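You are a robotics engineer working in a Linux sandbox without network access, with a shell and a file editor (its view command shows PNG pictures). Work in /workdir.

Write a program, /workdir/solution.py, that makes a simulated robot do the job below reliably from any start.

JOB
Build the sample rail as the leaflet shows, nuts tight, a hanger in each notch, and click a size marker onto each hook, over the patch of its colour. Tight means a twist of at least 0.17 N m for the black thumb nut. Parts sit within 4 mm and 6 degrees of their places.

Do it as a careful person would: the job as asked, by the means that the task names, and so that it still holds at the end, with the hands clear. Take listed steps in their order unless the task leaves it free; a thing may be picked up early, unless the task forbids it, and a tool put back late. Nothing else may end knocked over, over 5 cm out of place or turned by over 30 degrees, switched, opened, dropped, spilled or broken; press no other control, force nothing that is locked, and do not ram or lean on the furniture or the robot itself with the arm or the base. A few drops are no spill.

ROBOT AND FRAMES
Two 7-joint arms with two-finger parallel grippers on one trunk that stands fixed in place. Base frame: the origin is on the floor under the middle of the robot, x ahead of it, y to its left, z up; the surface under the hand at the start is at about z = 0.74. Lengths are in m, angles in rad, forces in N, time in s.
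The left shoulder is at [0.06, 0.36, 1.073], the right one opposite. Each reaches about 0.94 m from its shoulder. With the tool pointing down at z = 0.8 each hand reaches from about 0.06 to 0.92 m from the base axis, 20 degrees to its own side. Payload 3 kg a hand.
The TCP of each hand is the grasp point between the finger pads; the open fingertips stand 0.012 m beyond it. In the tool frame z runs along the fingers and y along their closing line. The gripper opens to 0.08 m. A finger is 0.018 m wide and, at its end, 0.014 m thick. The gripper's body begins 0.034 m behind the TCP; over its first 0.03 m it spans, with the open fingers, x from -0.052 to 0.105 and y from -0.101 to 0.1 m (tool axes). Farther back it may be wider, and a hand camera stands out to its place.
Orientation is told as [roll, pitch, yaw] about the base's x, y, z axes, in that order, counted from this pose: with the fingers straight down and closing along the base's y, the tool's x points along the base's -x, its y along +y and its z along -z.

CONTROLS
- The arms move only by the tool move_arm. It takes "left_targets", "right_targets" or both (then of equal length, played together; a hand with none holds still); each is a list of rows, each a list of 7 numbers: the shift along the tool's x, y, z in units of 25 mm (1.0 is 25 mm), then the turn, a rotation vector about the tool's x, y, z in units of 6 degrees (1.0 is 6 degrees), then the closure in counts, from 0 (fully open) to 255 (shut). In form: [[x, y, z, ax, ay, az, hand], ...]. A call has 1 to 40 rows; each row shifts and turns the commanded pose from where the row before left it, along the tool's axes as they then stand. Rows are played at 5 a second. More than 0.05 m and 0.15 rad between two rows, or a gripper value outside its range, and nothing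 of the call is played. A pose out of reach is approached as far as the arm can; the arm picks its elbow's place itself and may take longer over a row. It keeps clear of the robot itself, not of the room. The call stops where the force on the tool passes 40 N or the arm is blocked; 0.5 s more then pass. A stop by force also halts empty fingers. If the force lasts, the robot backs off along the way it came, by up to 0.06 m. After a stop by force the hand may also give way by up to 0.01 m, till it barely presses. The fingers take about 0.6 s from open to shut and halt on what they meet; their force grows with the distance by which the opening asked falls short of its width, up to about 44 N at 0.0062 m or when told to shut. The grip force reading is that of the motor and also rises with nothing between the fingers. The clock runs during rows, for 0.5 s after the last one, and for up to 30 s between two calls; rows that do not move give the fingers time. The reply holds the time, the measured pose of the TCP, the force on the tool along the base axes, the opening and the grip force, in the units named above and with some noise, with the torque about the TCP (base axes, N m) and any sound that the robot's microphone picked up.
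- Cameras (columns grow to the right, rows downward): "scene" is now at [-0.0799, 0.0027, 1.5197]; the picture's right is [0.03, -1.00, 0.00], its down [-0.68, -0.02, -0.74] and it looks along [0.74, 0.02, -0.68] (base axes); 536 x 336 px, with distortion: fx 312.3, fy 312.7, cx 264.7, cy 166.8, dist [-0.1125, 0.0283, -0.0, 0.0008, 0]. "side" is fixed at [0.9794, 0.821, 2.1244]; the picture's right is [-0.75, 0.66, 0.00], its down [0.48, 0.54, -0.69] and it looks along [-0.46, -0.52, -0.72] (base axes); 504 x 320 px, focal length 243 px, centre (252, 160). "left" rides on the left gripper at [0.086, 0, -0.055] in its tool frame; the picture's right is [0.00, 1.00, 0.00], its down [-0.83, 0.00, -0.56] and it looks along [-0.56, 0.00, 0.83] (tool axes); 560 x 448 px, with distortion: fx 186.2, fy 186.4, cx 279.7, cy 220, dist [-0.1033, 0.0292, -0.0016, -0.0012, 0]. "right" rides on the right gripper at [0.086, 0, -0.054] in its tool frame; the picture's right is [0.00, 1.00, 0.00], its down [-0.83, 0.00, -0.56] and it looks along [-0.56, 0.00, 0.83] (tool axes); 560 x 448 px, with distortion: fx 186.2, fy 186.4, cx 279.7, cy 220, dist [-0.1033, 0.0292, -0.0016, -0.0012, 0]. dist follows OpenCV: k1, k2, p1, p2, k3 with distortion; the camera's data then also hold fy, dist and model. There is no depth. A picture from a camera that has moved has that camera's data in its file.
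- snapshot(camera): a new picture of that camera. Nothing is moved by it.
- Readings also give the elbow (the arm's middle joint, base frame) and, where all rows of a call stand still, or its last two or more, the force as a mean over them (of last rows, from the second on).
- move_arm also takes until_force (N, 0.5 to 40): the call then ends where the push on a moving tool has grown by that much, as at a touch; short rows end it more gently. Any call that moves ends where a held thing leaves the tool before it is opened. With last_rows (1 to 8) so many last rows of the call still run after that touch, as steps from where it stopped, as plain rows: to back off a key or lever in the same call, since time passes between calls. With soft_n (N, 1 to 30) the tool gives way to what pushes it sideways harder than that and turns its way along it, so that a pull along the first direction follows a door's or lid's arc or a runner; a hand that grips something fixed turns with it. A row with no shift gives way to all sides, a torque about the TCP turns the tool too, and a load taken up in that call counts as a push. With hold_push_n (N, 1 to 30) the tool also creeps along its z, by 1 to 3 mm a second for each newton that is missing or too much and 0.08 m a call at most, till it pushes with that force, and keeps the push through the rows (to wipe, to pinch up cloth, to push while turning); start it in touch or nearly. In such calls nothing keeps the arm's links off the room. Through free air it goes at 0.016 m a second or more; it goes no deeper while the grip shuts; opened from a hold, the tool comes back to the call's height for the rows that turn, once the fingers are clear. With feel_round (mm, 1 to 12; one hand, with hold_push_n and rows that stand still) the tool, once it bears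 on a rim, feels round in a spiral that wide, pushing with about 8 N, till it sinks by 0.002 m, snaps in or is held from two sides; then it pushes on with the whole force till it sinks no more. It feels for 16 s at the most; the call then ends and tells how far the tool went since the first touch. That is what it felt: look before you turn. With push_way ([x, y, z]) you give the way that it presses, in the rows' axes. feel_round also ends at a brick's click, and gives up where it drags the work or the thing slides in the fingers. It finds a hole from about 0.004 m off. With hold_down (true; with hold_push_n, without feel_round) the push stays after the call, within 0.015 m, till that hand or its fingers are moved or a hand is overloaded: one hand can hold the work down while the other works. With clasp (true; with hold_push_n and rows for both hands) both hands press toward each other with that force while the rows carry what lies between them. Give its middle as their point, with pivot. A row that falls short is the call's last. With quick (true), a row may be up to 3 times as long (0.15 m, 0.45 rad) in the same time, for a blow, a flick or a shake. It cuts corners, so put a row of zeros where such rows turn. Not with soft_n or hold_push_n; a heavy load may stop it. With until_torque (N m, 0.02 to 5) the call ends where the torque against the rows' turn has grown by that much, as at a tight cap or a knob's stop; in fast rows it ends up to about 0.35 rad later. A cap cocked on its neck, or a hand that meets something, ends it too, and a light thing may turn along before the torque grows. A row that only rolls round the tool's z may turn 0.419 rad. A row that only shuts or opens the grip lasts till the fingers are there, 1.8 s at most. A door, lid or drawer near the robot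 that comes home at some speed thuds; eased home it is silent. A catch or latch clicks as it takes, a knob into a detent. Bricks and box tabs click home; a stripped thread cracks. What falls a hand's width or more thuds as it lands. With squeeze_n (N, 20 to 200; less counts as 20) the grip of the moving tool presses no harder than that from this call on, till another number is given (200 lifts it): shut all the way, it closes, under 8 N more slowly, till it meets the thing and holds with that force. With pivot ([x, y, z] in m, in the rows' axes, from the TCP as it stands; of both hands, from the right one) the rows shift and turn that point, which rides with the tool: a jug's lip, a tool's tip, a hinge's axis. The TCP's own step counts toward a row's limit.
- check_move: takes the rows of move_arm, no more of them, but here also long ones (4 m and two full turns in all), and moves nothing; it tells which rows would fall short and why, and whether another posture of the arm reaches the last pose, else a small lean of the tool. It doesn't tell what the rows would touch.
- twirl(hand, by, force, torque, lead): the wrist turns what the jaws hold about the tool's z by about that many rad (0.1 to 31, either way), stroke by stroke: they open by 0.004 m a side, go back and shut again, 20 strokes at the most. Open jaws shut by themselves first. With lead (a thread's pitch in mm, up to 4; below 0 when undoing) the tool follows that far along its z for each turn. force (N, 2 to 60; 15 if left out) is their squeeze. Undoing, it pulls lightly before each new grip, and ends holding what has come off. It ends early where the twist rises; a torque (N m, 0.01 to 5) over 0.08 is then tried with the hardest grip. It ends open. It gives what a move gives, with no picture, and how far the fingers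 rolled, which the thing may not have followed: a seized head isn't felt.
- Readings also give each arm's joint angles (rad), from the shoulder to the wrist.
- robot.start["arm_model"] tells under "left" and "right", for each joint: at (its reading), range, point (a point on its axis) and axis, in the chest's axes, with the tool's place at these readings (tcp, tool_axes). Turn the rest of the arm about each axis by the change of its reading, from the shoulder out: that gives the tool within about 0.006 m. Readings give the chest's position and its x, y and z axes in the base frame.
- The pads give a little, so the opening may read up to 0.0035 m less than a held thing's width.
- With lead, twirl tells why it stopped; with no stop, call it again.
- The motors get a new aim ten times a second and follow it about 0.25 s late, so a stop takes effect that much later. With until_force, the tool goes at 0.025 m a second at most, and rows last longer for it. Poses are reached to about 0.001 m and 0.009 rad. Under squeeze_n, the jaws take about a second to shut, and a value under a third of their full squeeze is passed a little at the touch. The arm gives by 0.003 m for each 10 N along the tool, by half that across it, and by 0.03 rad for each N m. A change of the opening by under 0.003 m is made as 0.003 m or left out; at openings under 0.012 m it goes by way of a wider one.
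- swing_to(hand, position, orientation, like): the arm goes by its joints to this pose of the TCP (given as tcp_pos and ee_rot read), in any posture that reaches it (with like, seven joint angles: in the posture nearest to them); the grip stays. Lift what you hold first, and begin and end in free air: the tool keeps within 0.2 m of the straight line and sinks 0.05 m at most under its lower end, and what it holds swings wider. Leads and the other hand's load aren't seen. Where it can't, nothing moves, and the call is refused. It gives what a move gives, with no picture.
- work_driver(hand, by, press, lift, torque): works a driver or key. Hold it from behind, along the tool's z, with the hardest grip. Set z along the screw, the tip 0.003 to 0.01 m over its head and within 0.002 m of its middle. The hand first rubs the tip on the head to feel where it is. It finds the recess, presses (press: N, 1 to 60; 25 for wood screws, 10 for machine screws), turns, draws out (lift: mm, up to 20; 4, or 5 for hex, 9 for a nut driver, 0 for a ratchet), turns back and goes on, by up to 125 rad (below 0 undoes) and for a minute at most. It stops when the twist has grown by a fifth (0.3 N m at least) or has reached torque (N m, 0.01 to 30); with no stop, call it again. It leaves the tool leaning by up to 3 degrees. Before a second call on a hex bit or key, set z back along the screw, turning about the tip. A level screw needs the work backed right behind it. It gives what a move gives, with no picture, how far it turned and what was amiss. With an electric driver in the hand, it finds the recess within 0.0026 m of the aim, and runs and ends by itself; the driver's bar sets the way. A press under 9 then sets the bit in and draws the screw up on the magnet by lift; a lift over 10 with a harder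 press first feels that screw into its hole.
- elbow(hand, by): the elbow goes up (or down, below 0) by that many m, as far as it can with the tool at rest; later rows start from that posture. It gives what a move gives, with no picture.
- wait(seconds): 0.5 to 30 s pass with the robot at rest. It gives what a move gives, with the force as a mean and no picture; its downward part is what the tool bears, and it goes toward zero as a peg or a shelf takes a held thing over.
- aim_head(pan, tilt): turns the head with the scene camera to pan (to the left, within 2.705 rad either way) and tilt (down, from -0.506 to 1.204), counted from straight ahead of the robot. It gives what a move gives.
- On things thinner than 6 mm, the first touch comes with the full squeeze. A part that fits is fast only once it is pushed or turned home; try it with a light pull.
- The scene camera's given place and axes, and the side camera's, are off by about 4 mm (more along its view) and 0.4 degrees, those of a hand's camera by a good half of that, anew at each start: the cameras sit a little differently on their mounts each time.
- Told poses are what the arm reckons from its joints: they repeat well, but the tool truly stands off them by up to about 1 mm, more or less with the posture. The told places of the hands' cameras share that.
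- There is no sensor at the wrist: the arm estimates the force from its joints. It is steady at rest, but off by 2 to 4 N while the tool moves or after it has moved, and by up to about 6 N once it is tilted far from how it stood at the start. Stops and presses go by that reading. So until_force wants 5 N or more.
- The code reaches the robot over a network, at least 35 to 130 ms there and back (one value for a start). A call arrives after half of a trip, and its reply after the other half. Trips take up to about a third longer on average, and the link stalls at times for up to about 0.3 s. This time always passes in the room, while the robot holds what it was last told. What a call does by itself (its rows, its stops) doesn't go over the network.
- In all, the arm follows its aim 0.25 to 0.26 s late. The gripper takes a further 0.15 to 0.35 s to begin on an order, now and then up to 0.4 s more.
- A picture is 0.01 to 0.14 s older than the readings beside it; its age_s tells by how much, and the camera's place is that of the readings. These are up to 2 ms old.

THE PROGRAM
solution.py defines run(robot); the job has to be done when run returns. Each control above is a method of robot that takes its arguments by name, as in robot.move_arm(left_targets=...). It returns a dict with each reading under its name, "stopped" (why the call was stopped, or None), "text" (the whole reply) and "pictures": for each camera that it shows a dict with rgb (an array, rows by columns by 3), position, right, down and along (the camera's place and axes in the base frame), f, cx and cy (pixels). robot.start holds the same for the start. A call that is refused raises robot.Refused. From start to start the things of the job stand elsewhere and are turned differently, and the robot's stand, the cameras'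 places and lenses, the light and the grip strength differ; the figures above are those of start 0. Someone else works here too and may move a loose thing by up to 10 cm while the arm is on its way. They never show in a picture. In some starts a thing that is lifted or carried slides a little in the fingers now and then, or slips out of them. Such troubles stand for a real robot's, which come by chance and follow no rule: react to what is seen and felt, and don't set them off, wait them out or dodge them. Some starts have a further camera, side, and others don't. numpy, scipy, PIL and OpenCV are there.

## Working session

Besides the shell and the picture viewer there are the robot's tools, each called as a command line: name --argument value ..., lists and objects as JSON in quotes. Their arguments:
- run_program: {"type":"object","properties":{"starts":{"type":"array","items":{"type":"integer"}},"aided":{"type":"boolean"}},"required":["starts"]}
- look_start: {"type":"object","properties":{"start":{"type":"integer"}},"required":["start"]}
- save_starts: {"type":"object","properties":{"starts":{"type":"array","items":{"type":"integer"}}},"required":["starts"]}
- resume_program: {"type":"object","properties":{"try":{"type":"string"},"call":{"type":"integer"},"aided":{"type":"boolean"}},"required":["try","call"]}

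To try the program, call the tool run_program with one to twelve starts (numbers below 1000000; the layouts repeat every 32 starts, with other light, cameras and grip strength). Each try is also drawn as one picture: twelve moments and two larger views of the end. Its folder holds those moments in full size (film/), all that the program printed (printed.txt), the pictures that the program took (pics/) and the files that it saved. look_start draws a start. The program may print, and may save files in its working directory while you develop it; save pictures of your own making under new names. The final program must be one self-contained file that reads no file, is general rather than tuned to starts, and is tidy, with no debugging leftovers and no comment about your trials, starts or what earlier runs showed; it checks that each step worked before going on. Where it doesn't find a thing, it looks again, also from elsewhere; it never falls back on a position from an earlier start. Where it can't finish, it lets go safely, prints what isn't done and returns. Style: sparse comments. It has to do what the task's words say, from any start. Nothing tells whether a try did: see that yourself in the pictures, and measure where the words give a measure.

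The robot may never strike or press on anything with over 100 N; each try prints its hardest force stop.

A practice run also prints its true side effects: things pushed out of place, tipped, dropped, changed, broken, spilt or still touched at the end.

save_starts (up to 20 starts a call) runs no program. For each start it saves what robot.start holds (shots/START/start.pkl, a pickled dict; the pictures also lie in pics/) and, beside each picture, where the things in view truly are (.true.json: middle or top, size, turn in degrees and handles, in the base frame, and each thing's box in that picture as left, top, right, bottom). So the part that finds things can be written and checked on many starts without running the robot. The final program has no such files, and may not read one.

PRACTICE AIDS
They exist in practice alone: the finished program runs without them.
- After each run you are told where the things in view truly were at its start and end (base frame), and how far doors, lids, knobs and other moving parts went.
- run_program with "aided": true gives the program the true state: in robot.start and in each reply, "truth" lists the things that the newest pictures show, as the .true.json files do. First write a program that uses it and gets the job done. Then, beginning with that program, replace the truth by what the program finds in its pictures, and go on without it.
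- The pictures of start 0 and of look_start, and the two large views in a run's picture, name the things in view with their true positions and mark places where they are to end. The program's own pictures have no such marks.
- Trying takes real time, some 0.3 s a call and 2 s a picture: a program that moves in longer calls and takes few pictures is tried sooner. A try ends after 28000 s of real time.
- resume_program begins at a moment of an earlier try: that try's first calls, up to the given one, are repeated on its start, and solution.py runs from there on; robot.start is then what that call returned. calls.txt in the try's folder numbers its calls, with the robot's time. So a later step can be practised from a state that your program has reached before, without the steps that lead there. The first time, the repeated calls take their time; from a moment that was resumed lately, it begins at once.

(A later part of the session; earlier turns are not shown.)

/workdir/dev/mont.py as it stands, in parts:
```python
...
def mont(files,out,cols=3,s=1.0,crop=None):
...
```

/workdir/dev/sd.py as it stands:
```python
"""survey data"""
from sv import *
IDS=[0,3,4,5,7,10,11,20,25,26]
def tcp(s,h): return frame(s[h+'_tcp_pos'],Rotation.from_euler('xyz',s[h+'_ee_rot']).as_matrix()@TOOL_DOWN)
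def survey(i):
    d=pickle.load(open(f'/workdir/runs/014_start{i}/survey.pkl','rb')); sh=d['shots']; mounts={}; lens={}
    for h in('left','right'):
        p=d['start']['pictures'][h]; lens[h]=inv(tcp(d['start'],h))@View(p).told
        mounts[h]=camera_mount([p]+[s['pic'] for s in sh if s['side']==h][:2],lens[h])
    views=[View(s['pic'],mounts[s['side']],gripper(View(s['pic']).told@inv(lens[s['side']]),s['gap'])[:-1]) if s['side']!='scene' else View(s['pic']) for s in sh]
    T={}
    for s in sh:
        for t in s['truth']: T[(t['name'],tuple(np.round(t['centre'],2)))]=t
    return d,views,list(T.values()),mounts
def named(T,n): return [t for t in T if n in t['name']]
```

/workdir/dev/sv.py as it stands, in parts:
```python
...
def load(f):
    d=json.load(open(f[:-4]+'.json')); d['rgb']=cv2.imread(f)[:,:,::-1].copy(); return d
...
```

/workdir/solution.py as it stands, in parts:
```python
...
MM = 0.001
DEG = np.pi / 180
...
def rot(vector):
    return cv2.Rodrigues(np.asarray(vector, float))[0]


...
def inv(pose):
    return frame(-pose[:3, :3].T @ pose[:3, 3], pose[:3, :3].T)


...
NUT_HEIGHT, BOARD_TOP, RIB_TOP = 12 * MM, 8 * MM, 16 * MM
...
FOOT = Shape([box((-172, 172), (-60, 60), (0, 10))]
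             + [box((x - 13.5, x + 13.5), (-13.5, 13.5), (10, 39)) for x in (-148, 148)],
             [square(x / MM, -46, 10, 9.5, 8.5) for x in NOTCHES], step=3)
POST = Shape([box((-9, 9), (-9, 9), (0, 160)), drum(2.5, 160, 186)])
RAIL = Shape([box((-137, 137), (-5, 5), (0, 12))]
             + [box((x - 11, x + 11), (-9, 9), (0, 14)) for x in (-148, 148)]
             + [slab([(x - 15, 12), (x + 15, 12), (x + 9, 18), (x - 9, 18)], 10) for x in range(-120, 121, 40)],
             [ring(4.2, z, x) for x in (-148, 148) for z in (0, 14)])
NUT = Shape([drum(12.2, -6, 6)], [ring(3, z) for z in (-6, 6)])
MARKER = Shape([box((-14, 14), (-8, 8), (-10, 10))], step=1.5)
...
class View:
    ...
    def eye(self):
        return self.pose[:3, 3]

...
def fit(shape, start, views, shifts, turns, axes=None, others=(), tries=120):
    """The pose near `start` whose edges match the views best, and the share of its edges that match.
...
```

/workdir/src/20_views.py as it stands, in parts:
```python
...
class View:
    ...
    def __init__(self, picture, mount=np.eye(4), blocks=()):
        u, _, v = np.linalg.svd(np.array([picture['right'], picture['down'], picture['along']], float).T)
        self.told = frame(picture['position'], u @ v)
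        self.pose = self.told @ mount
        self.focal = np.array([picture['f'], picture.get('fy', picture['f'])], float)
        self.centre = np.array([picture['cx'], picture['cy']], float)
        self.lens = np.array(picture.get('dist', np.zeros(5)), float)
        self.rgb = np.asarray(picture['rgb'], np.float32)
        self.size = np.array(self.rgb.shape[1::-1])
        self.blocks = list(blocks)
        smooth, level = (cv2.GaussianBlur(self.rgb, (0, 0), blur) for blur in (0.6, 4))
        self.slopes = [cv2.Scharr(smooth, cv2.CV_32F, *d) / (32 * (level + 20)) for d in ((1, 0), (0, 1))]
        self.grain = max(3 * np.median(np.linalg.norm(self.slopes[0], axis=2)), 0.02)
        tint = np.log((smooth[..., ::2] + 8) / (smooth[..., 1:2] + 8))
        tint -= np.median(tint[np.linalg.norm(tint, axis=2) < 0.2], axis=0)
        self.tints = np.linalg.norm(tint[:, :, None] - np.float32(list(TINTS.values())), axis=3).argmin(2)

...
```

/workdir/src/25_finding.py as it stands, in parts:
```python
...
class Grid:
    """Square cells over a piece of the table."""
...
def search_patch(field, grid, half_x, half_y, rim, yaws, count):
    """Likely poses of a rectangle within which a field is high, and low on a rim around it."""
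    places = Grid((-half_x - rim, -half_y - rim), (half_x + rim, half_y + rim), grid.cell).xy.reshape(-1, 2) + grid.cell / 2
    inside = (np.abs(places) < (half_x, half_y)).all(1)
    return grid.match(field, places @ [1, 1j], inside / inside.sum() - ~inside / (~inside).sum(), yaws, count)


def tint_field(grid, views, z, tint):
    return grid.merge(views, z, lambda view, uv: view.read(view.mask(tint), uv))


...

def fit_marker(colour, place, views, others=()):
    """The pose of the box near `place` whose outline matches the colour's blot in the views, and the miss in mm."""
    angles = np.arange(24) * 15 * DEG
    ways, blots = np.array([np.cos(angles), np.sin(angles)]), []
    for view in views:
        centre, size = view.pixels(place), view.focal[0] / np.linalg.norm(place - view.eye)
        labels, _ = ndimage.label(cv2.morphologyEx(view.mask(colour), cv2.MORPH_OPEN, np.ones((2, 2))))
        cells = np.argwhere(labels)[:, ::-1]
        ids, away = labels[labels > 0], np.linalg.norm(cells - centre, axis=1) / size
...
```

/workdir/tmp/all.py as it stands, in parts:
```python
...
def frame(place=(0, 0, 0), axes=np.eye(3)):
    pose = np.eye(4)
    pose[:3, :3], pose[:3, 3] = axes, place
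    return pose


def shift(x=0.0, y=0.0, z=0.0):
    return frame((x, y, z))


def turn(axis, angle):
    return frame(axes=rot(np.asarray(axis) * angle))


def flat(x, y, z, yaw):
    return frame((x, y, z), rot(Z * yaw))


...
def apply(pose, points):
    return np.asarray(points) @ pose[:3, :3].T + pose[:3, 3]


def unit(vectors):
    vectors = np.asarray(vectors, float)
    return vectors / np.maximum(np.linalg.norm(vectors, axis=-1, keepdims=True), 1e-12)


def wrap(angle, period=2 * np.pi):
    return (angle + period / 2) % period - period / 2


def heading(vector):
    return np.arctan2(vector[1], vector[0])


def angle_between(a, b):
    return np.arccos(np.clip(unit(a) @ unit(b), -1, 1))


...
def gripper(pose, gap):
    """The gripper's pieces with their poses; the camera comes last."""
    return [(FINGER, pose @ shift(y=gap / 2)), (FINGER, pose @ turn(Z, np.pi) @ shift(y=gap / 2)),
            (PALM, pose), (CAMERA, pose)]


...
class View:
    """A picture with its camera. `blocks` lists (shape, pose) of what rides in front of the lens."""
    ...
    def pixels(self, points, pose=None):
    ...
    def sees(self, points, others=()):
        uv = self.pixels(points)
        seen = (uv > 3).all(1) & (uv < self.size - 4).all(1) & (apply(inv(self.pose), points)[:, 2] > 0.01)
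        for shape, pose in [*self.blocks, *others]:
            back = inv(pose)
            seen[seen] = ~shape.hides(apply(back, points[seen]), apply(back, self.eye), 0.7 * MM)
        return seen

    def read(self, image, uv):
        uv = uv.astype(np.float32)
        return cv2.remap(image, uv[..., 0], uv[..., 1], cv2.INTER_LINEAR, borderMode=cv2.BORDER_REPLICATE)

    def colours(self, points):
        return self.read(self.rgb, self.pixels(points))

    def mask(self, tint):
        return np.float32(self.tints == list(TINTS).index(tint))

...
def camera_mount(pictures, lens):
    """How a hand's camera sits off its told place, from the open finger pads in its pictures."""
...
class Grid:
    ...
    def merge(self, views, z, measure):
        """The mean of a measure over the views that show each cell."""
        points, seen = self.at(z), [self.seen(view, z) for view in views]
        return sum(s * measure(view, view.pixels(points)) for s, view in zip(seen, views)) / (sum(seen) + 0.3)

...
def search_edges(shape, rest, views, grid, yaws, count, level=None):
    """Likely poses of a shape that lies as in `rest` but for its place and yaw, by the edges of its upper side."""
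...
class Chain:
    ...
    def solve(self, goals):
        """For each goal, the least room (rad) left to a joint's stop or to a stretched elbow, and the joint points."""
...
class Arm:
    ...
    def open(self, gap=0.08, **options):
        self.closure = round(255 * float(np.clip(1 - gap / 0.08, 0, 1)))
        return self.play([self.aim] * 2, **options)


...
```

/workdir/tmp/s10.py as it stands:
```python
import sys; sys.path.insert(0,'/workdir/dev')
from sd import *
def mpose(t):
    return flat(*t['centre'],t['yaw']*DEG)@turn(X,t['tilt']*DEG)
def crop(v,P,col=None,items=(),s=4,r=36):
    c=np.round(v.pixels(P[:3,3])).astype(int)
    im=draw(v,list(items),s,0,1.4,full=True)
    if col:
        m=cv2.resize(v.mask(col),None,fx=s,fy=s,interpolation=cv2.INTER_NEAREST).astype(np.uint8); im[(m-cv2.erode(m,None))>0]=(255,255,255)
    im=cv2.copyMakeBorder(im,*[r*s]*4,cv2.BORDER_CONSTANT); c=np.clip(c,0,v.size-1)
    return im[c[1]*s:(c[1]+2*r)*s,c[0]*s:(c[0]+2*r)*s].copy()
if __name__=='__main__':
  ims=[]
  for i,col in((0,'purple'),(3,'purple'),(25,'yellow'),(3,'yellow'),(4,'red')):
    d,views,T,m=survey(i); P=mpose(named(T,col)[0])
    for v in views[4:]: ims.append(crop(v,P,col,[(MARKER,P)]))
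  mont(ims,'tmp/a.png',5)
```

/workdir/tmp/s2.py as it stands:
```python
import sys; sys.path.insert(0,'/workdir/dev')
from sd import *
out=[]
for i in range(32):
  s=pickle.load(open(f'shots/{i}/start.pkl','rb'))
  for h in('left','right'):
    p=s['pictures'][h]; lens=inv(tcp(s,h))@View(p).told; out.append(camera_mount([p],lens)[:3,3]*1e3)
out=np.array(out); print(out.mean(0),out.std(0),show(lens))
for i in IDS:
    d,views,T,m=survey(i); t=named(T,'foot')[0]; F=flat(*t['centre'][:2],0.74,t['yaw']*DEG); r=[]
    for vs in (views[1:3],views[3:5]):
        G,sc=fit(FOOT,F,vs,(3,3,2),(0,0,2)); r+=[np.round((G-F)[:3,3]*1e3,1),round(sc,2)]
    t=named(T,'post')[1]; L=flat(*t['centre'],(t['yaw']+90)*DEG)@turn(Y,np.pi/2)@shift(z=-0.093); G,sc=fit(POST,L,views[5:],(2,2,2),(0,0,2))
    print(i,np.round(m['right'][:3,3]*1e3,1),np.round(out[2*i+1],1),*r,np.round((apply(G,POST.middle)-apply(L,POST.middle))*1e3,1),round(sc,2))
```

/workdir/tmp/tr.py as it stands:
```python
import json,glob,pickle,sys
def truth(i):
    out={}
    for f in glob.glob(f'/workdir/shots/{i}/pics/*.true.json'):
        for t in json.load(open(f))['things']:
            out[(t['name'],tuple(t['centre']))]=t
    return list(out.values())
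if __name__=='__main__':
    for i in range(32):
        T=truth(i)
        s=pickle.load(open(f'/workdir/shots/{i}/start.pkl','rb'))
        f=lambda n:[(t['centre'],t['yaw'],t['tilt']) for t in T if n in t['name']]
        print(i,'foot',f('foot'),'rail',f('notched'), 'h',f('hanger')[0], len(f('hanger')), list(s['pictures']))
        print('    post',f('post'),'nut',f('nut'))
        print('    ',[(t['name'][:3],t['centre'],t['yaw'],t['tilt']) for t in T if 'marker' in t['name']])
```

View /workdir/tmp/a.png

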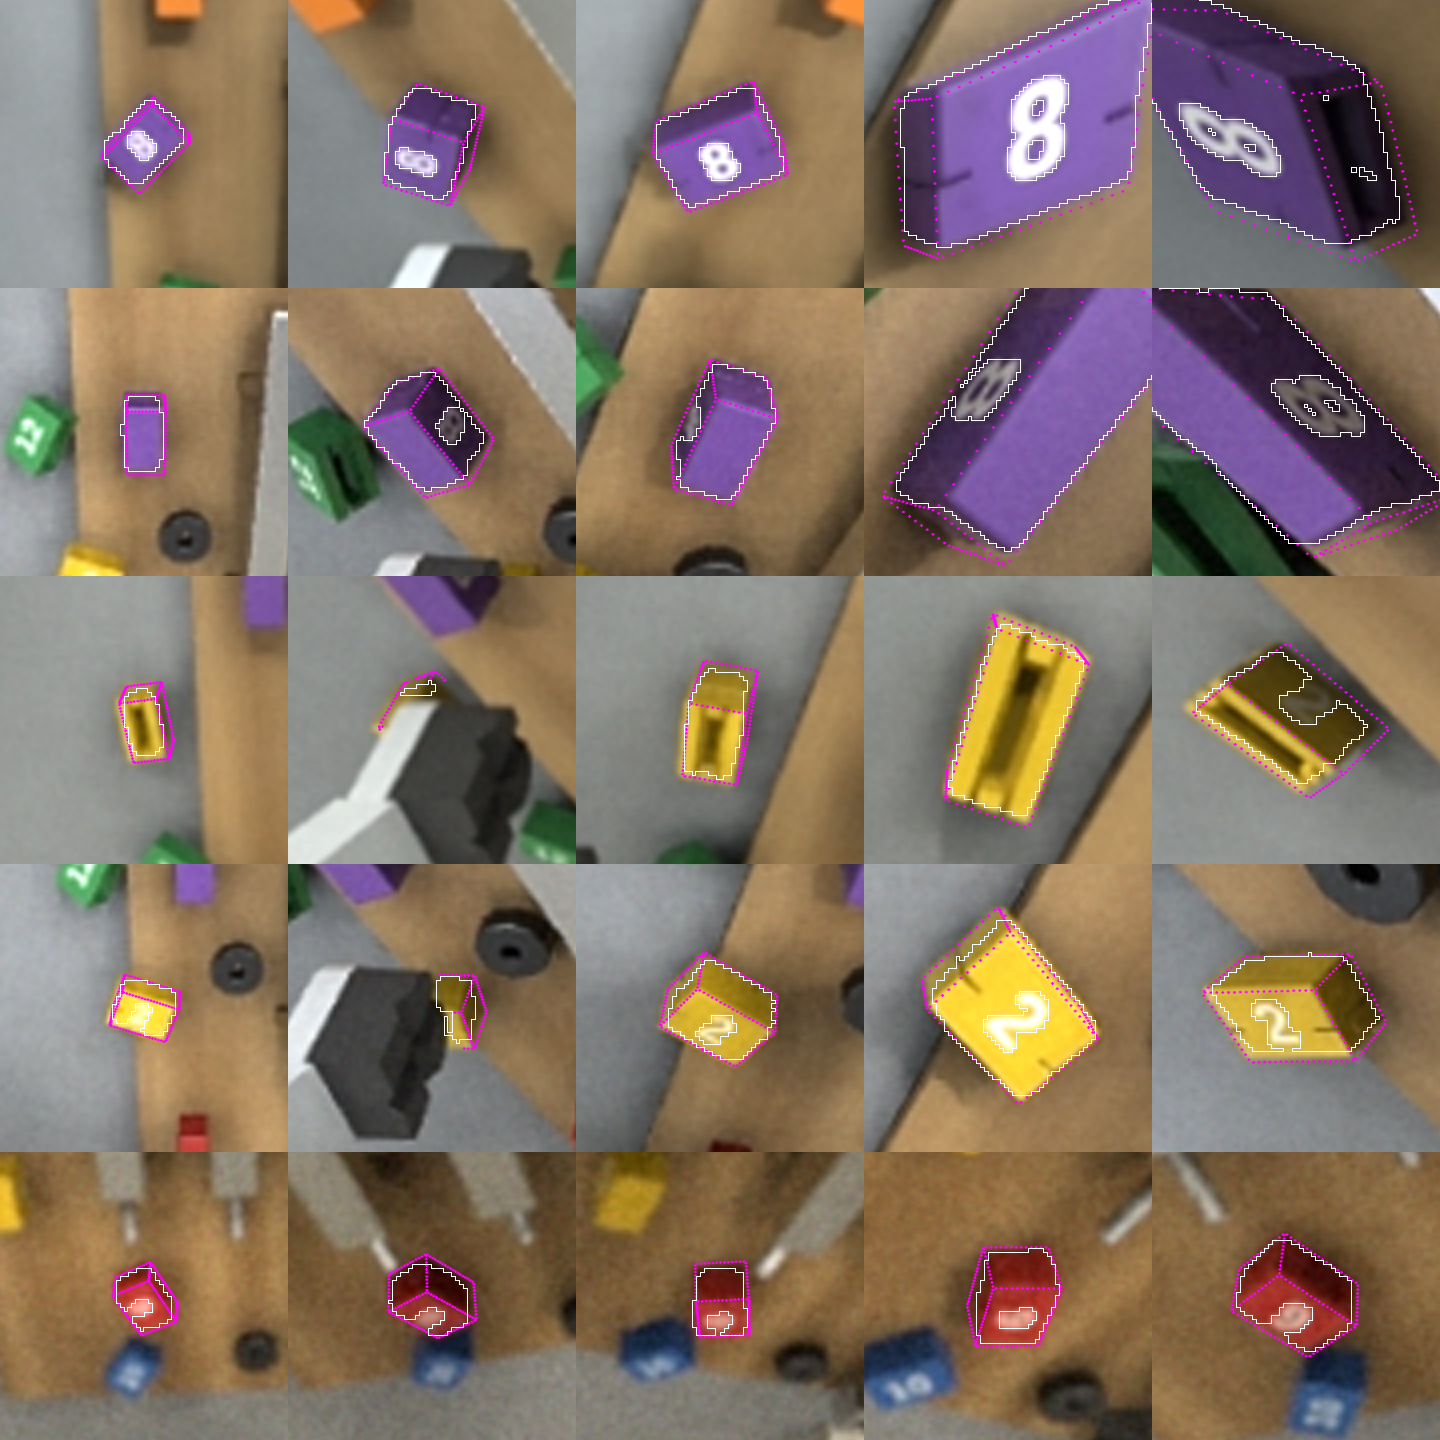

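```bash
cd /workdir && python - <<'E'
p='src/25_finding.py'; s=open(p).read()
s=s[:s.index('def fit_marker(')]+'''def marker_guesses(colour, place, views):
    """For each face that may be up, the box near `place` whose outline matches the colour's blots best."""
    angles = np.arange(24) * 15 * DEG
    ways, blots = np.array([np.cos(angles), np.sin(angles)]), []
    for view in views:
        centre, size = view.pixels(place), view.focal[0] / np.linalg.norm(place - view.eye) * MM
        labels, _ = ndimage.label(cv2.morphologyEx(view.mask(colour), cv2.MORPH_OPEN, np.ones((3, 3))))
        cells = np.argwhere(labels)[:, ::-1]
        ids, away = labels[labels > 0], np.linalg.norm(cells - centre, axis=1) / size
        cells = cells[np.isin(ids, ids[away < 12]) & (away < 40)]
        if len(cells) > (8 * size) ** 2 and view.sees(place + MARKER.corners).all():
            blots.append((view, size, (cells @ ways).max(0) + 1.5))
    if not blots:
        return []
    axes = Rotation.from_matrix([rot(Z * yaw) @ rot(a * 90 * DEG) for a in (Z, X, Y) for yaw in angles[:12:2]])
    places, core = np.tile(place, (len(axes), 1)), MARKER.corners - 1.5 * MM * np.sign(MARKER.corners)
    for k in range(16):
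        arms = core @ axes.as_matrix().transpose(0, 2, 1)
        nudged = places[:, None] + arms + np.array([0 * arms, *(0 * arms + MM * a for a in np.eye(3)),
                                                    *(np.cross(0.05 * a, arms) for a in np.eye(3))])
        reach = np.concatenate([((view.pixels(nudged) @ ways).max(2) - edge) / size + 1 for view, size, edge in blots], 2)
        miss, rates = reach[0], (reach[1:] - reach[0]).transpose(1, 0, 2)
        weights = 1 / (1 + (miss / np.where(miss > 0, 1, 2) / max(1, 4 - k / 2)) ** 2)
        stiffness = np.diag([0.1, 0.1, 0.5, *[30 if k < 6 else 1] * 2, 0.1])
        step = -np.linalg.solve((rates * weights[:, None]) @ rates.transpose(0, 2, 1) + stiffness,
                                rates @ (weights * miss)[:, :, None])[:, :, 0]
        places, axes = places + MM * step[:, :3], Rotation.from_rotvec(0.05 * step[:, 3:]) * axes
    costs, ups = np.minimum(np.abs(miss), 3).mean(1), np.abs(axes.as_matrix()[:, 2]).argmax(1)
    best = [min(np.flatnonzero(ups == up), key=costs.__getitem__) for up in set(ups)]
    return [frame(places[k], axes[k].as_matrix()) for k in best]


def face_shades(pose, views, axis, sign):
    """For each view of a marker's face: its weight, and the brightness of the middle's extremes against the rim."""
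    half = MARKER.corners.max(0)
    long, short = (k for k in range(3) if k != axis)
    points = np.zeros((11, 11, 3))
    points[..., axis] = sign * half[axis]
    points[..., long], points[..., short] = np.meshgrid(np.linspace(-0.6, 0.6, 11) * half[long],
                                                        np.linspace(-0.8, 0.8, 11) * half[short])
    points = apply(pose, points)
    for view in views:
        sight = view.eye - points[5, 5]
        facing = sign * pose[:3, axis] @ unit(sight)
        if facing > 0.25 and view.sees(points[5]).all():
            shade = view.colours(points)
            rim = max(np.median(shade[row], axis=0).sum() for row in (0, -1))
            yield (facing * 0.12 / np.linalg.norm(sight)) ** 2, np.median(shade[3:8].sum(2), axis=1).min() / rim, \\
                np.percentile(shade[2:9].min(2), 90) * 3 / rim


def fit_marker(colour, place, views, others=()):
    """A marker's pose with its slot along -z, how well it matches, and how clearly the slot's side shows."""
    found = []
    for guess in marker_guesses(colour, place, views):
        pose, score = fit(MARKER, guess, views, 1, 4, others=others, tries=40)
        digits = [(weight, (white > 0.9) == (axis == 1)) for axis in range(3) for sign in (-1, 1)
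                  for weight, _, white in face_shades(pose, views, axis, sign)]
        agree = sum(w * ok for w, ok in digits) / (sum(w for w, _ in digits) + 1e-6)
        slot = sum(-sign * weight * np.clip((0.78 - dark) / 0.15, -1, 1) for sign in (-1, 1)
                   for weight, dark, _ in face_shades(pose, views, 2, sign))
        found.append((score + 0.2 * (agree - 1), pose if slot > 0 else pose @ turn(X, np.pi), abs(slot), agree))
    score, pose, slot, agree = max(found, key=lambda f: f[0], default=(0.0, None, 0.0))
    return pose, score, slot, agree, sorted(round(f[0], 2) for f in found)
'''
open(p,'w').write(s)
E
cat > tmp/s11.py <<'E'
import sys; sys.path.insert(0,'/workdir/dev')
from s10 import *
ims=[]; bad=0; E=[]
for i in IDS:
    d,views,T,m=survey(i); G=Grid((0.5,-0.6),(1.0,-0.2),3*MM)
    for col in COLOURS:
        t0=time.time()
        f=tint_field(G,views[3:5],TABLE+0.018,col); pl=search_patch(f,G,0.009,0.009,0.03,[0.],2)[0][:3,3]+(0,0,TABLE+0.016); t=named(T,col)
        vs=sorted(views[4:],key=lambda v:np.linalg.norm(v.eye-pl)+(not v.sees(pl+MARKER.corners*1.5).all()))[:3]
        P,sc,slot,ag,al=fit_marker(col,pl,vs)
        if t:
            Q=mpose(t[0]); ez=angle_between(P[:3,2],Q[:3,2])/DEG; ex=wrap(angle_between(P[:3,0],Q[:3,0])/DEG,180); et=np.arccos(P[2,2])/DEG-t[0]['tilt']; e=(P-Q)[:3,3]*1e3
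            ok=ez<8 and abs(ex)<8
            if ok: E.append(e)
        else: ok=True
        if not ok or sc<0.6 or slot<0.15 or al[-1]-al[-2]<0.05:
            print(i,col,'ok' if ok else 'BAD',round(sc,2),round(slot,2),round(ag,2),al,(round(ez),round(ex),round(et),t[0]['tilt'],np.round(e,1)) if t else '',round(time.time()-t0,2))
            if len(ims)<30: ims+=[crop(v,P,None,[(MARKER,P)],3,40) for v in vs]
print(len(E),np.mean(E,0),np.std(E,0))
mont(ims,'tmp/a.png',6)
E
python tmp/s11.py | sed 's/np.float64//g; s/array//g'
```

```text
0 red ok 0.7 0.1 1.0 [(0.22), (0.31), (0.7)] (1, 3, 0, 90, ([-0.2, -0.9, -1. ])) 0.16
0 purple BAD 0.45 0.06 0.95 [(0.28), (0.45), (0.45)] (9, -44, 9, 90, ([-1.3,  0. , -0.5])) 0.15
0 green ok 0.69 0.05 1.0 [(0.16), (0.28), (0.69)]  0.16
3 yellow ok 0.77 0.12 1.0 [(0.2), (0.28), (0.77)] (2, -1, 2, 90, ([-0.7,  0. ,  0. ])) 0.16
3 blue ok 0.73 0.06 1.0 [(0.45), (0.5), (0.73)]  0.16
3 green ok 0.51 0.05 0.9 [(0.29), (0.39), (0.51)]  0.16
4 yellow ok 0.49 0.57 0.78 [(0.1), (0.29), (0.49)] (1, -1, 1, 0, ([-0.9, -0.3, -0.5])) 0.16
4 orange BAD 0.53 0.03 1.0 [(0.23), (0.27), (0.53)] (177, 1, 3, 90, ([-1.4,  0.3, -0.3])) 0.16
4 red ok 0.54 0.15 1.0 [(0.1), (0.24), (0.54)] (2, 4, -2, 90, ([-1. , -0. ,  0.6])) 0.17
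4 purple ok 0.57 0.09 1.0 [(0.16), (0.57)] (1, 2, 1, 90, ([-1.5,  0.2, -0. ])) 0.12
4 blue ok 0.46 0.11 1.0 [(0.15), (0.28), (0.46)]  0.16
4 green ok 0.56 0.77 1.0 [(0.23), (0.23), (0.56)]  0.16
5 yellow ok 0.69 0.04 0.9 [(0.27), (0.35), (0.69)] (3, 0, -3, 90, ([-0.4, -0.4, -1.7])) 0.17
5 orange BAD 0.7 0 1.0 [(0.16), (0.25), (0.7)] (180, 1, 0, 90, ([-2.5, -0.3,  0.1])) 0.16
5 red BAD 0.64 0.05 1.0 [(0.23), (0.27), (0.64)] (176, -1, -4, 90, ([ 0.1, -0.4, -1.6])) 0.16
5 purple BAD 0.56 0.1 0.83 [(0.12), (0.22), (0.56)] (178, 1, -2, 90, ([-2.8, -0.1,  0.3])) 0.16
5 blue ok 0.5 0.0 1.0 [(0.19), (0.26), (0.5)]  0.16
7 orange BAD 0.68 0.05 1.0 [(0.18), (0.25), (0.68)] (2, 11, 0, 78, ([-0.8, -1.3,  0.3])) 0.16
7 blue ok 0.74 0.0 1.0 [(0.3), (0.46), (0.74)]  0.17
10 yellow BAD 0.63 0 0.9 [(0.21), (0.33), (0.63)] (175, 19, 21, 81, ([-1.4, -0.9, -1.3])) 0.16
10 orange BAD 0.73 0.03 1.0 [(0.14), (0.4), (0.73)] (177, 12, 22, 78, ([-2.3, -0.4, -0.7])) 0.16
10 purple BAD 0.61 0.03 0.96 [(0.19), (0.37), (0.61)] (169, 15, 8, 91, ([-1.1, -0.8,  1. ])) 0.15
10 green ok 0.65 0.1 1.0 [(0.22), (0.3), (0.65)]  0.16
11 yellow ok 0.59 0.25 0.93 [(0.14), (0.33), (0.59)] (1, -2, 1, 66, ([-0.6, -0.1, -1. ])) 0.15
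11 orange ok 0.66 0.13 1.0 [(0.26), (0.34), (0.66)] (2, 1, 2, 90, ([-0.8,  0.1, -1.2])) 0.14
11 red BAD 0.57 0.07 1.0 [(0.25), (0.26), (0.57)] (4, -17, 4, 81, ([ 0.3, -0.7, -1.6])) 0.15
11 blue ok 0.54 0.15 1.0 [(0.28), (0.42), (0.54)]  0.15
11 green ok 0.57 0.76 1.0 [(0.25), (0.31), (0.57)]  0.16
20 red BAD 0.64 0.07 1.0 [(0.33), (0.4), (0.64)] (174, 0, -6, 90, ([-0. ,  0. ,  0.4])) 0.15
20 purple ok 0.69 0.04 1.0 [(0.15), (0.33), (0.69)] (2, 1, -1, 90, ([-0.9,  0.9,  0.3])) 0.16
20 blue ok 0.58 0.55 1.0 [(0.32), (0.38), (0.58)]  0.16
20 green ok 0.62 0.07 1.0 [(0.21), (0.26), (0.62)]  0.15
25 orange BAD 0.53 0.11 1.0 [(0.08), (0.42), (0.53)] (74, 74, -16, 117, ([-0.6, -1.4,  0.5])) 0.16
25 green ok 0.63 0.09 1.0 [(0.15), (0.33), (0.63)]  0.16
26 yellow BAD 0.66 0.01 0.88 [(0.26), (0.41), (0.66)] (178, 7, 28, 76, ([-1.5, -0.2,  0.1])) 0.16
26 orange ok 0.67 0.14 1.0 [(0.14), (0.41), (0.67)] (2, 2, 2, 90, ([-1. ,  0. , -0.9])) 0.15
26 purple BAD 0.46 0.41 0.97 [(0.14), (0.41), (0.46)] (39, -2, 39, 114, ([-1.9,  0.9, -0.7])) 0.16
26 blue ok 0.58 0.12 1.0 [(0.2), (0.34), (0.58)]  0.15
26 green ok 0.73 0.08 1.0 [(0.12), (0.4), (0.73)]  0.16
26 [-0.7204 -0.3185 -0.1496] [0.4447 0.7182 0.8562]
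```

View /workdir/tmp/a.png

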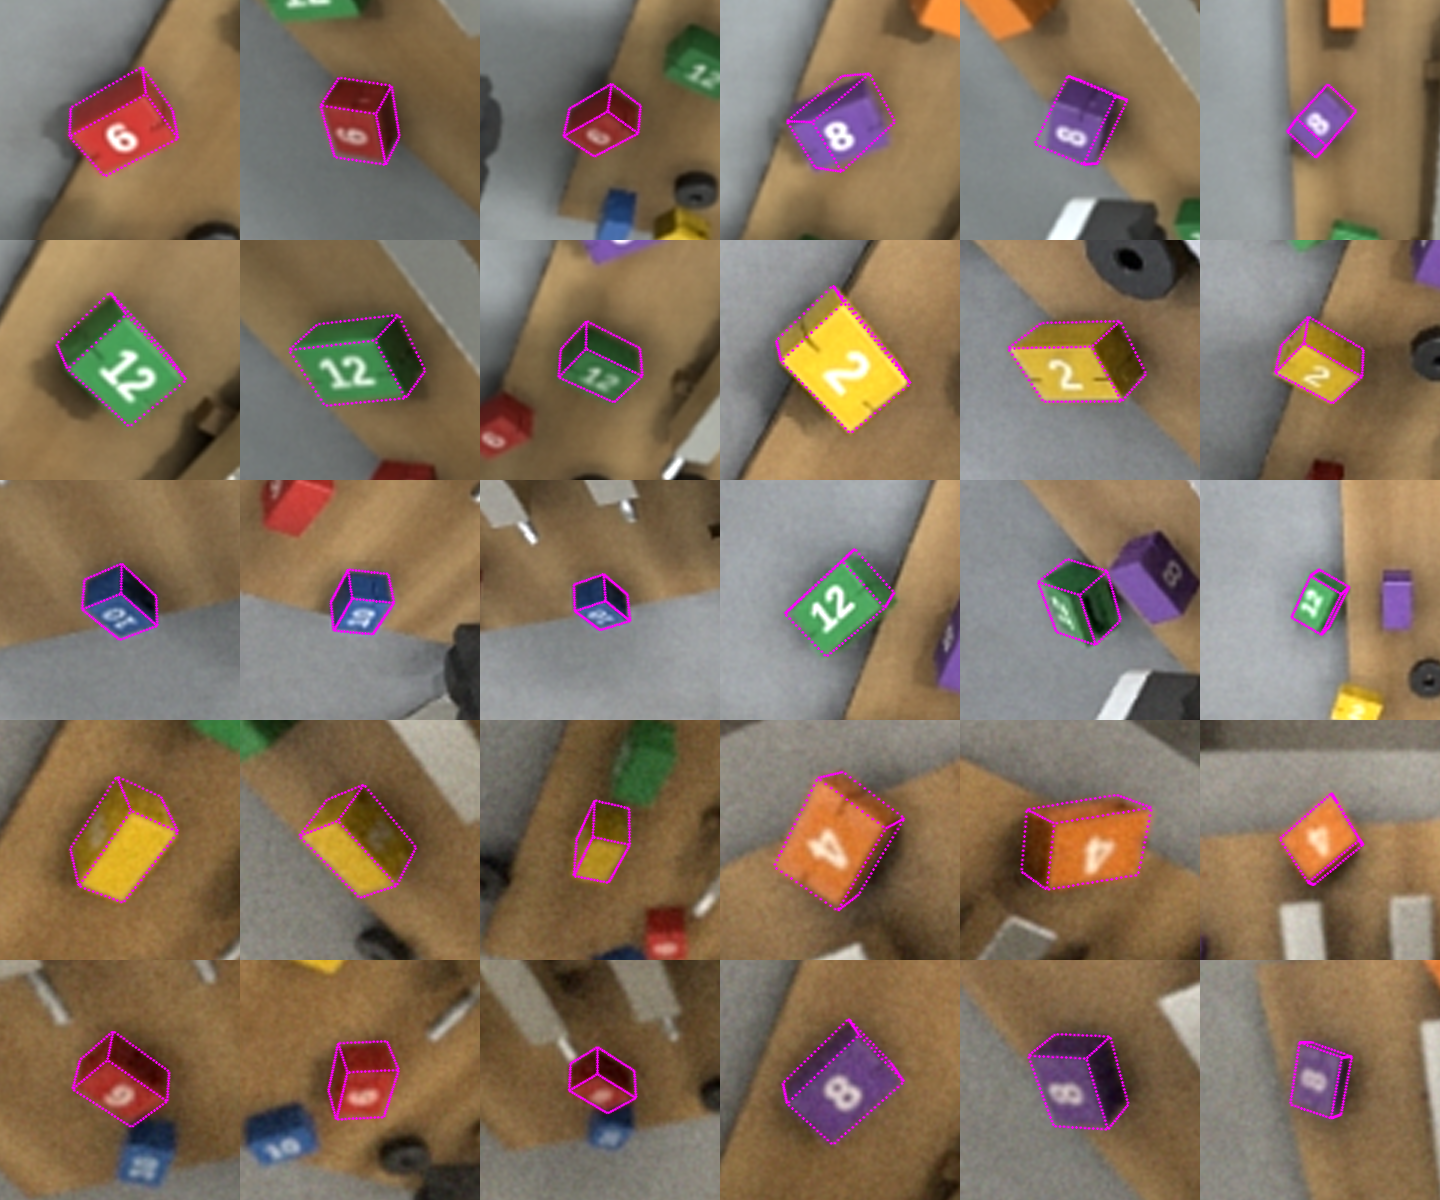

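```bash
cd /workdir && cat > tmp/s12.py <<'E'
import sys; sys.path.insert(0,'/workdir/dev')
from s10 import *
ims=[]; R=[]
for i in IDS:
    d,views,T,m=survey(i)
    for t in named(T,'marker'):
        if t['tilt']!=90: continue
        Q=mpose(t); pl=Q[:3,3]; vs=sorted(views[4:],key=lambda v:np.linalg.norm(v.eye-pl)+(not v.sees(pl+MARKER.corners*1.5).all()))[:3]
        P,sc=fit(MARKER,Q,vs,1,2); s=np.sign(P[2,1]); r=[]
        x,z=np.meshgrid(np.linspace(-14,14,113),np.linspace(10,-10,81)); pts=apply(P,np.stack([-s*x,0*x+8*s,z],-1)*MM)
        for v in vs[:2]:
            c=v.colours(pts); ims.append(np.clip(c[:,:,::-1]*1.3,0,255).astype(np.uint8))
            w=c.min(2)*(abs(x)<8)*(abs(z)<8.5); w=w>(np.percentile(w[w>0],20)+w.max())/2; r.append(round(z[w].mean(),1))
        R+=r
print(R); mont(ims,'tmp/a.png',10,1.2)
E
python tmp/s12.py | sed 's/np.float64//g; s/array//g'
```

```text
[(1.7), (2.2), (-0.1), (0.9), (-0.1), (1.6), (0.0), (-0.2), (0.3), (1.4), (0.6), (0.1), (0.2), (1.3), (1.1), (0.6), (0.6), (0.5), (-0.3), (0.2), (1.3), (0.2), (0.4), (2.0), (0.4), (1.4), (-0.2), (0.2), (0.6), (1.1), (0.1), (1.6)]
```

View /workdir/tmp/a.png

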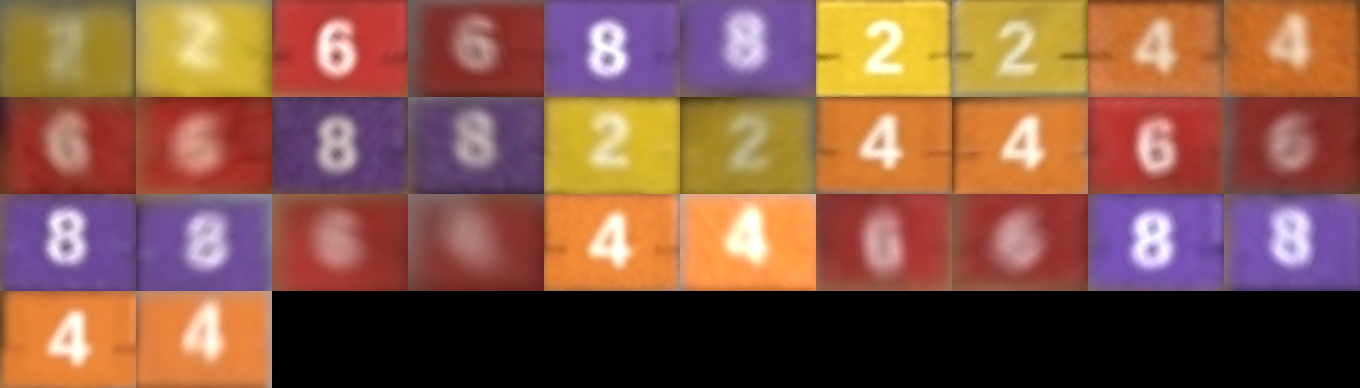

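```bash
cd /workdir && cat > tmp/s13.py <<'E'
import sys; sys.path.insert(0,'/workdir/dev')
from sd import *
def yaw(P,ax=0): return round(heading(P[:3,ax])/DEG,1)
def cen(sh,P): return apply(P,sh.middle)
def lay(sh,A,level): P=A@frame(-sh.middle); return shift(z=TABLE+level-apply(P,sh.corners)[:,2].min())@P
def rank(sh,c,vs,s,t): return sorted([(*fit(sh,p,vs,s,t,tries=30),k) for k,p in enumerate(c)],key=lambda a:-a[1])
def err(sh,P,T): return min((np.round((cen(sh,P)-t['centre'])*1e3).astype(int).tolist() for t in T),key=np.linalg.norm)
for i in IDS[:int(sys.argv[1])]:
    d,views,T,m=survey(i); vs=views[3:5]+views[5:7]*(len(sys.argv)>2); G=Grid((0.48,-0.62),(1.06,0.1),2*MM); t0=time.time(); print('---',i)
    c=search_edges(POST,lay(POST,turn(Y,np.pi/2),RIB_TOP),vs,G,np.arange(0,180,2)*DEG,4)
    c+=[frame(cen(POST,p))@turn(Z,np.pi)@frame(-cen(POST,p))@p@shift(z=0.026) for p in c]
    print('post',[(err(POST,P,named(T,'post')),yaw(P,2),round(s,2),k) for P,s,k in rank(POST,c,vs,2,(0,0,1.5))[:5]],round(time.time()-t0,1))
    c=[p for A,l in((np.eye(4),RIB_TOP),(np.eye(4),0),(turn(X,np.pi/2),0),(turn(X,np.pi/2),RIB_TOP)) for p in search_edges(RAIL,lay(RAIL,A,l),vs,G,np.arange(0,360 if A[2,1] else 180,2)*DEG,2)]
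    t=named(T,'notched'); print('rail',t[0]['yaw'],t[0]['tilt'],[(err(RAIL,P,t),yaw(P),round(s,2),k) for P,s,k in rank(RAIL,c,vs,2,(0,0,1))[:4]],round(time.time()-t0,1))
    f=-G.merge(vs,TABLE+0.016,lambda v,uv:np.log(v.read(v.rgb,uv).max(2)+10)-4.6)
    c=[p@lay(NUT,np.eye(4),BOARD_TOP) for p in search_patch(f,G,0.009,0.009,0.012,[0.],6)]
    print('nut',[(err(NUT,P,named(T,'nut')),round(s,2),k) for P,s,k in rank(NUT,c,vs,(2,2,4),(5,5,0))[:4]],[t['tilt'] for t in named(T,'nut')],round(time.time()-t0,1))
E
python tmp/s13.py 10 | sed 's/np.float64//g; s/array//g; s/[()]//g'
```

```text
--- 0
post [[-2, -2, 1], -0.1, 0.77, 1, [-2, -2, 1], -0.2, 0.77, 7, [-2, -1, 1], -0.0, 0.75, 6, [-2, -1, 1], 0.0, 0.75, 0, [-28, -2, 1], 179.7, 0.69, 3] 0.9
rail -1.0 90 [[208, 101, 0], 90.1, 0.49, 5, [215, 99, 1], 90.0, 0.46, 3, [197, 107, 17], 90.0, 0.44, 1, [3, -29, 18], -0.6, 0.37, 0] 4.8
nut [[-3, -2, 0], 0.71, 2, [-4, -2, 2], 0.66, 3, [211, 108, 4], 0.38, 0, [208, 190, -3], 0.34, 1] [0, 0] 4.9
--- 3
post [[-2, -1, 0], 0.0, 0.76, 1, [-2, -1, 0], -0.0, 0.76, 6, [-2, -1, -1], -0.0, 0.74, 0, [-2, -1, -1], -0.1, 0.74, 7, [-28, -1, 0], -179.9, 0.67, 5] 0.9
rail 0.0 0 [[-1, -1, -1], -0.2, 0.63, 0, [-102, 175, -16], 146.7, 0.4, 3, [-86, 165, -17], 146.9, 0.4, 2, [7, -5, -12], 179.6, 0.39, 4] 4.6
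nut [[-2, -1, 1], 0.68, 0, [-4, -1, 1], 0.62, 1, [151, 285, 0], 0.31, 4, [152, 309, -2], 0.27, 2] [0, 0] 4.8
--- 4
post [[-2, -1, 0], 2.7, 0.8, 0, [-2, -1, 0], 2.6, 0.74, 1, [-28, -2, 0], -177.2, 0.73, 4, [-28, -2, -1], -177.3, 0.68, 5, [-4, 17, -1], 2.8, 0.39, 2] 0.9
rail 3.0 0 [[-2, -1, 1], 2.7, 0.64, 0, [39, 1, 1], 2.7, 0.5, 1, [-25, 143, -16], 163.3, 0.41, 3, [-2, -5, -2], 2.4, 0.38, 6] 4.8
nut [[-4, -1, 1], 0.48, 1, [-10, 5, 9], 0.37, 2, [-275, 279, -2], 0.36, 3, [-201, 33, 6], 0.28, 4] [0, 21] 4.9
--- 5
post [[-3, 0, 1], -9.3, 0.73, 4, [-3, 0, 1], -9.3, 0.69, 5, [-29, 4, 1], 170.5, 0.65, 0, [-29, 4, 1], 170.7, 0.62, 1, [19, -3, 1], -9.1, 0.54, 6] 0.9
rail -9.0 0 [[-3, 0, 1], 170.8, 0.71, 0, [5, 0, -11], 169.7, 0.46, 5, [21, -8, 6], -9.1, 0.44, 7, [-66, 10, 2], 170.7, 0.41, 1] 4.7
nut [[-4, 0, 1], 0.6, 1, [-6, -1, 1], 0.58, 2, [-240, 243, -1], 0.46, 3, [46, 285, -2], 0.19, 0] [0, 0] 4.9
--- 7
post [[0, -3, 1], -0.1, 0.78, 0, [0, -4, 1], -0.2, 0.78, 6, [0, -3, 2], -0.1, 0.76, 1, [0, -3, 2], -0.1, 0.76, 7, [-26, -3, 1], 179.9, 0.7, 4] 0.9
rail 0.0 0 [[0, -4, 1], -0.1, 0.67, 0, [-6, 18, -23], -0.3, 0.6, 3, [187, 169, 0], -93.8, 0.55, 7, [204, 161, -16], -93.5, 0.51, 5] 4.8
nut [[-2, -4, 3], 0.67, 4, [0, -3, -1], 0.62, 3, [182, 96, 4], 0.38, 0, [187, 180, -2], 0.33, 1] [0, 25] 4.9
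--- 10
post [[-3, -1, 1], 0.0, 0.83, 6, [-3, -1, 1], 0.1, 0.83, 0, [-2, -1, 0], 0.0, 0.8, 7, [-2, -1, 0], 0.1, 0.8, 1, [-29, -1, 0], -179.8, 0.73, 2] 0.9
rail 0.0 0 [[-2, -1, 1], 0.1, 0.72, 0, [-8, 6, -15], -0.3, 0.42, 4, [-2, -5, -1], -0.2, 0.42, 6, [-124, 265, 6], 76.5, 0.41, 1] 4.8
nut [[-4, 1, 1], 0.55, 5, [-3, 0, 1], 0.54, 1, [186, 51, 4], 0.4, 3, [-210, 152, -2], 0.36, 4] [0, 0] 4.9
--- 11
post [[-2, 1, -1], 0.2, 0.85, 0, [-2, 1, -1], 0.1, 0.84, 6, [-2, 1, -1], 0.2, 0.79, 7, [-2, 1, -2], 0.3, 0.79, 1, [-28, 1, -1], -179.8, 0.75, 2] 0.9
rail 0.0 0 [[-3, 1, 0], 0.2, 0.66, 0, [24, 6, 5], -179.9, 0.38, 7, [-3, -2, -3], -0.1, 0.37, 6, [71, 229, -16], -82.0, 0.32, 5] 4.7
nut [[-3, 1, 0], 0.53, 2, [-5, 2, 0], 0.48, 4, [-55, 126, -3], 0.36, 5, [202, 164, 5], 0.33, 3] [0, 0] 4.8
--- 20
post [[-1, 0, 0], 5.1, 0.74, 1, [0, 0, 0], 4.9, 0.72, 0, [-27, -2, 0], -175.0, 0.67, 5, [-26, -2, 0], -175.1, 0.64, 4, [2, -18, 1], 5.1, 0.39, 2] 0.9
rail -171.0 0 [[-1, 1, 1], 9.3, 0.63, 0, [-38, -5, 1], 9.2, 0.42, 1, [-1, 2, -1], 10.3, 0.36, 6, [61, 181, -16], 175.9, 0.32, 2] 4.8
nut [[-1, 1, 1], 0.65, 0, [-1, 0, 1], 0.59, 2, [158, 155, 5], 0.42, 4, [35, 281, 4], 0.31, 1] [0, 0] 4.9
--- 25
post [[-1, -2, 1], -0.2, 0.77, 7, [-1, -2, 1], -0.1, 0.77, 1, [-1, -2, 1], -0.1, 0.74, 6, [-1, -2, 1], -0.1, 0.74, 0, [-27, -2, 1], 180.0, 0.68, 5] 0.9
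rail 0.0 0 [[-1, -2, 0], -0.1, 0.65, 0, [-7, 23, -12], -0.2, 0.59, 3, [193, 166, -16], -87.5, 0.56, 5, [-1, 3, 5], 179.9, 0.4, 6] 4.7
nut [[-2, -2, 2], 0.66, 2, [-2, -2, 2], 0.64, 1, [176, 149, 4], 0.4, 0, [180, 68, 4], 0.37, 3] [0, 0] 4.9
--- 26
post [[-1, 0, 0], -3.0, 0.84, 5, [-28, 1, 0], 177.1, 0.74, 1, [-3, 1, 0], -2.7, 0.73, 2, [-3, 1, 0], -2.7, 0.73, 4, [-29, 2, 0], 177.3, 0.64, 0] 0.9
rail -3.0 0 [[-1, 0, 0], 177.1, 0.61, 0, [150, 197, 2], 90.5, 0.49, 1, [-2, 7, -16], -3.2, 0.36, 4, [21, 4, 7], 177.0, 0.35, 7] 4.8
nut [[-2, 1, 0], 0.57, 2, [-2, 1, 0], 0.57, 3, [162, 164, 5], 0.41, 1, [-346, -76, -2], 0.33, 5] [0, 0] 5.0
```

```bash
cd /workdir && cat > tmp/s14.py <<'E'
import sys; sys.path.insert(0,'/workdir/dev')
from sd import *
from tr import truth
R=[];S=[]
for i in range(32):
  s=pickle.load(open(f'shots/{i}/start.pkl','rb')); t=named(truth(i),'foot')[0]; F=flat(*t['centre'][:2],0.74,t['yaw']*DEG)
  for h in('left','right'):
    p=s['pictures'][h]; lens=inv(tcp(s,h))@View(p).told; m=camera_mount([p],lens); v=View(p,m,gripper(tcp(s,h),0.08)[:-1])
    G,sc=fit(FOOT,F,[v],(3,3,0),(0,0,1))
    if sc>0.5 and v.sees(F[None,:3,3])[0]: R.append([*(v.pixels(G[:3,3])-v.pixels(F[:3,3])),*v.pixels(F[:3,3]),*(G-F)[:2,3]*1e3,h=='left'])
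  v=View(s['pictures']['scene']); G,sc=fit(FOOT,F,[v],(6,6,0),(0,0,1))
  if sc>0.4: S.append(v.pixels(G[:3,3])-v.pixels(F[:3,3]))
R=np.array(R); print(len(R),R.mean(0),R.std(0)); print(R[R[:,-1]==1].mean(0),R[R[:,-1]==0].mean(0)); print(len(S),np.mean(S,0),np.std(S,0))
R=[]
for i in IDS:
    d,views,T,m=survey(i)
    for k,v in enumerate(views):
        if k<3: continue
        for t in named(T,'post'):
            L=flat(*t['centre'],(t['yaw']+90)*DEG)@turn(Y,np.pi/2)@shift(z=-0.093); G,sc=fit(POST,L,[v],(2,2,0),(0,0,1)); c=POST.middle
            if sc>0.6 and v.sees(apply(L,POST.corners)).all(): R.append([k,*(v.pixels(apply(G,c))-v.pixels(apply(L,c))),*(apply(G,c)-apply(L,c))[:2]*1e3])
R=np.array(R)
for k in range(3,9):
    if (R[:,0]==k).any(): print(k,(R[:,0]==k).sum(),R[R[:,0]==k].mean(0),R[R[:,0]==k].std(0))
E
python tmp/s14.py
```

```text
59 [ -0.3183  -0.7013 283.4381 232.3324  -2.0899  -1.1139   0.4576] [  0.7205   0.6613 132.3445  28.9306   2.0598   2.2166   0.4982]
[ -0.4385  -0.6659 149.9247 236.8347  -1.8312  -0.6759   1.    ] [ -0.2169  -0.7311 396.0901 228.5335  -2.3081  -1.4835   0.    ]
32 [-0.4246 -0.264 ] [1.458  1.2023]
3 19 [ 3.     -0.8416 -0.4759 -0.966  -1.1932] [0.     0.8467 0.4595 0.8975 1.7567]
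4 20 [ 4.     -0.2788 -0.8047 -1.4234 -0.5645] [0.     0.6848 0.4108 0.7333 1.1053]
5 20 [ 5.     -0.4683 -0.8452 -1.3474  0.0044] [0.     0.592  0.5307 0.6302 0.8132]
6 18 [ 6.     -0.0376 -0.0899 -0.1305 -0.0898] [0.     0.7246 0.5366 1.0086 0.6729]
```

```bash
cd /workdir && sed -i "s/self.centre = np.array(\[picture\['cx'\], picture\['cy'\]\], float)/self.centre = np.array([picture['cx'], picture['cy']]) - 0.5/" src/20_views.py && python tmp/s2.py | head -1 && python tmp/s14.py
```

```text
[-0.2939 -0.3006 -0.1279] [1.4903 1.4682 2.745 ] [ 85.9  -0.4 -55.6] [-34.2  -0.1  90. ]
60 [  0.0028  -0.3275 278.9996 232.4482  -0.8479  -0.2399   0.4667] [  0.7635   0.654  134.86    28.95     2.171    2.2746   0.4989]
[ -0.1637  -0.3148 145.6337 237.3765  -0.6344  -0.4883   1.    ] [  0.1485  -0.3385 395.6949 228.1361  -1.0347  -0.0225   0.    ]
32 [0.0625 0.1958] [1.4552 1.203 ]
3 20 [ 3.     -0.5069 -0.3544 -0.7457 -0.6838] [0.     0.8293 0.4719 0.95   1.7257]
4 20 [ 4.      0.0522 -0.5625 -0.9998  0.0426] [0.     0.6875 0.399  0.7017 1.1293]
5 20 [ 5.     -0.2896 -0.7245 -1.113   0.1181] [0.     0.5878 0.5339 0.6326 0.8103]
6 18 [6.     0.2483 0.1525 0.1358 0.4957] [0.     0.6758 0.5498 0.971  0.7129]
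```

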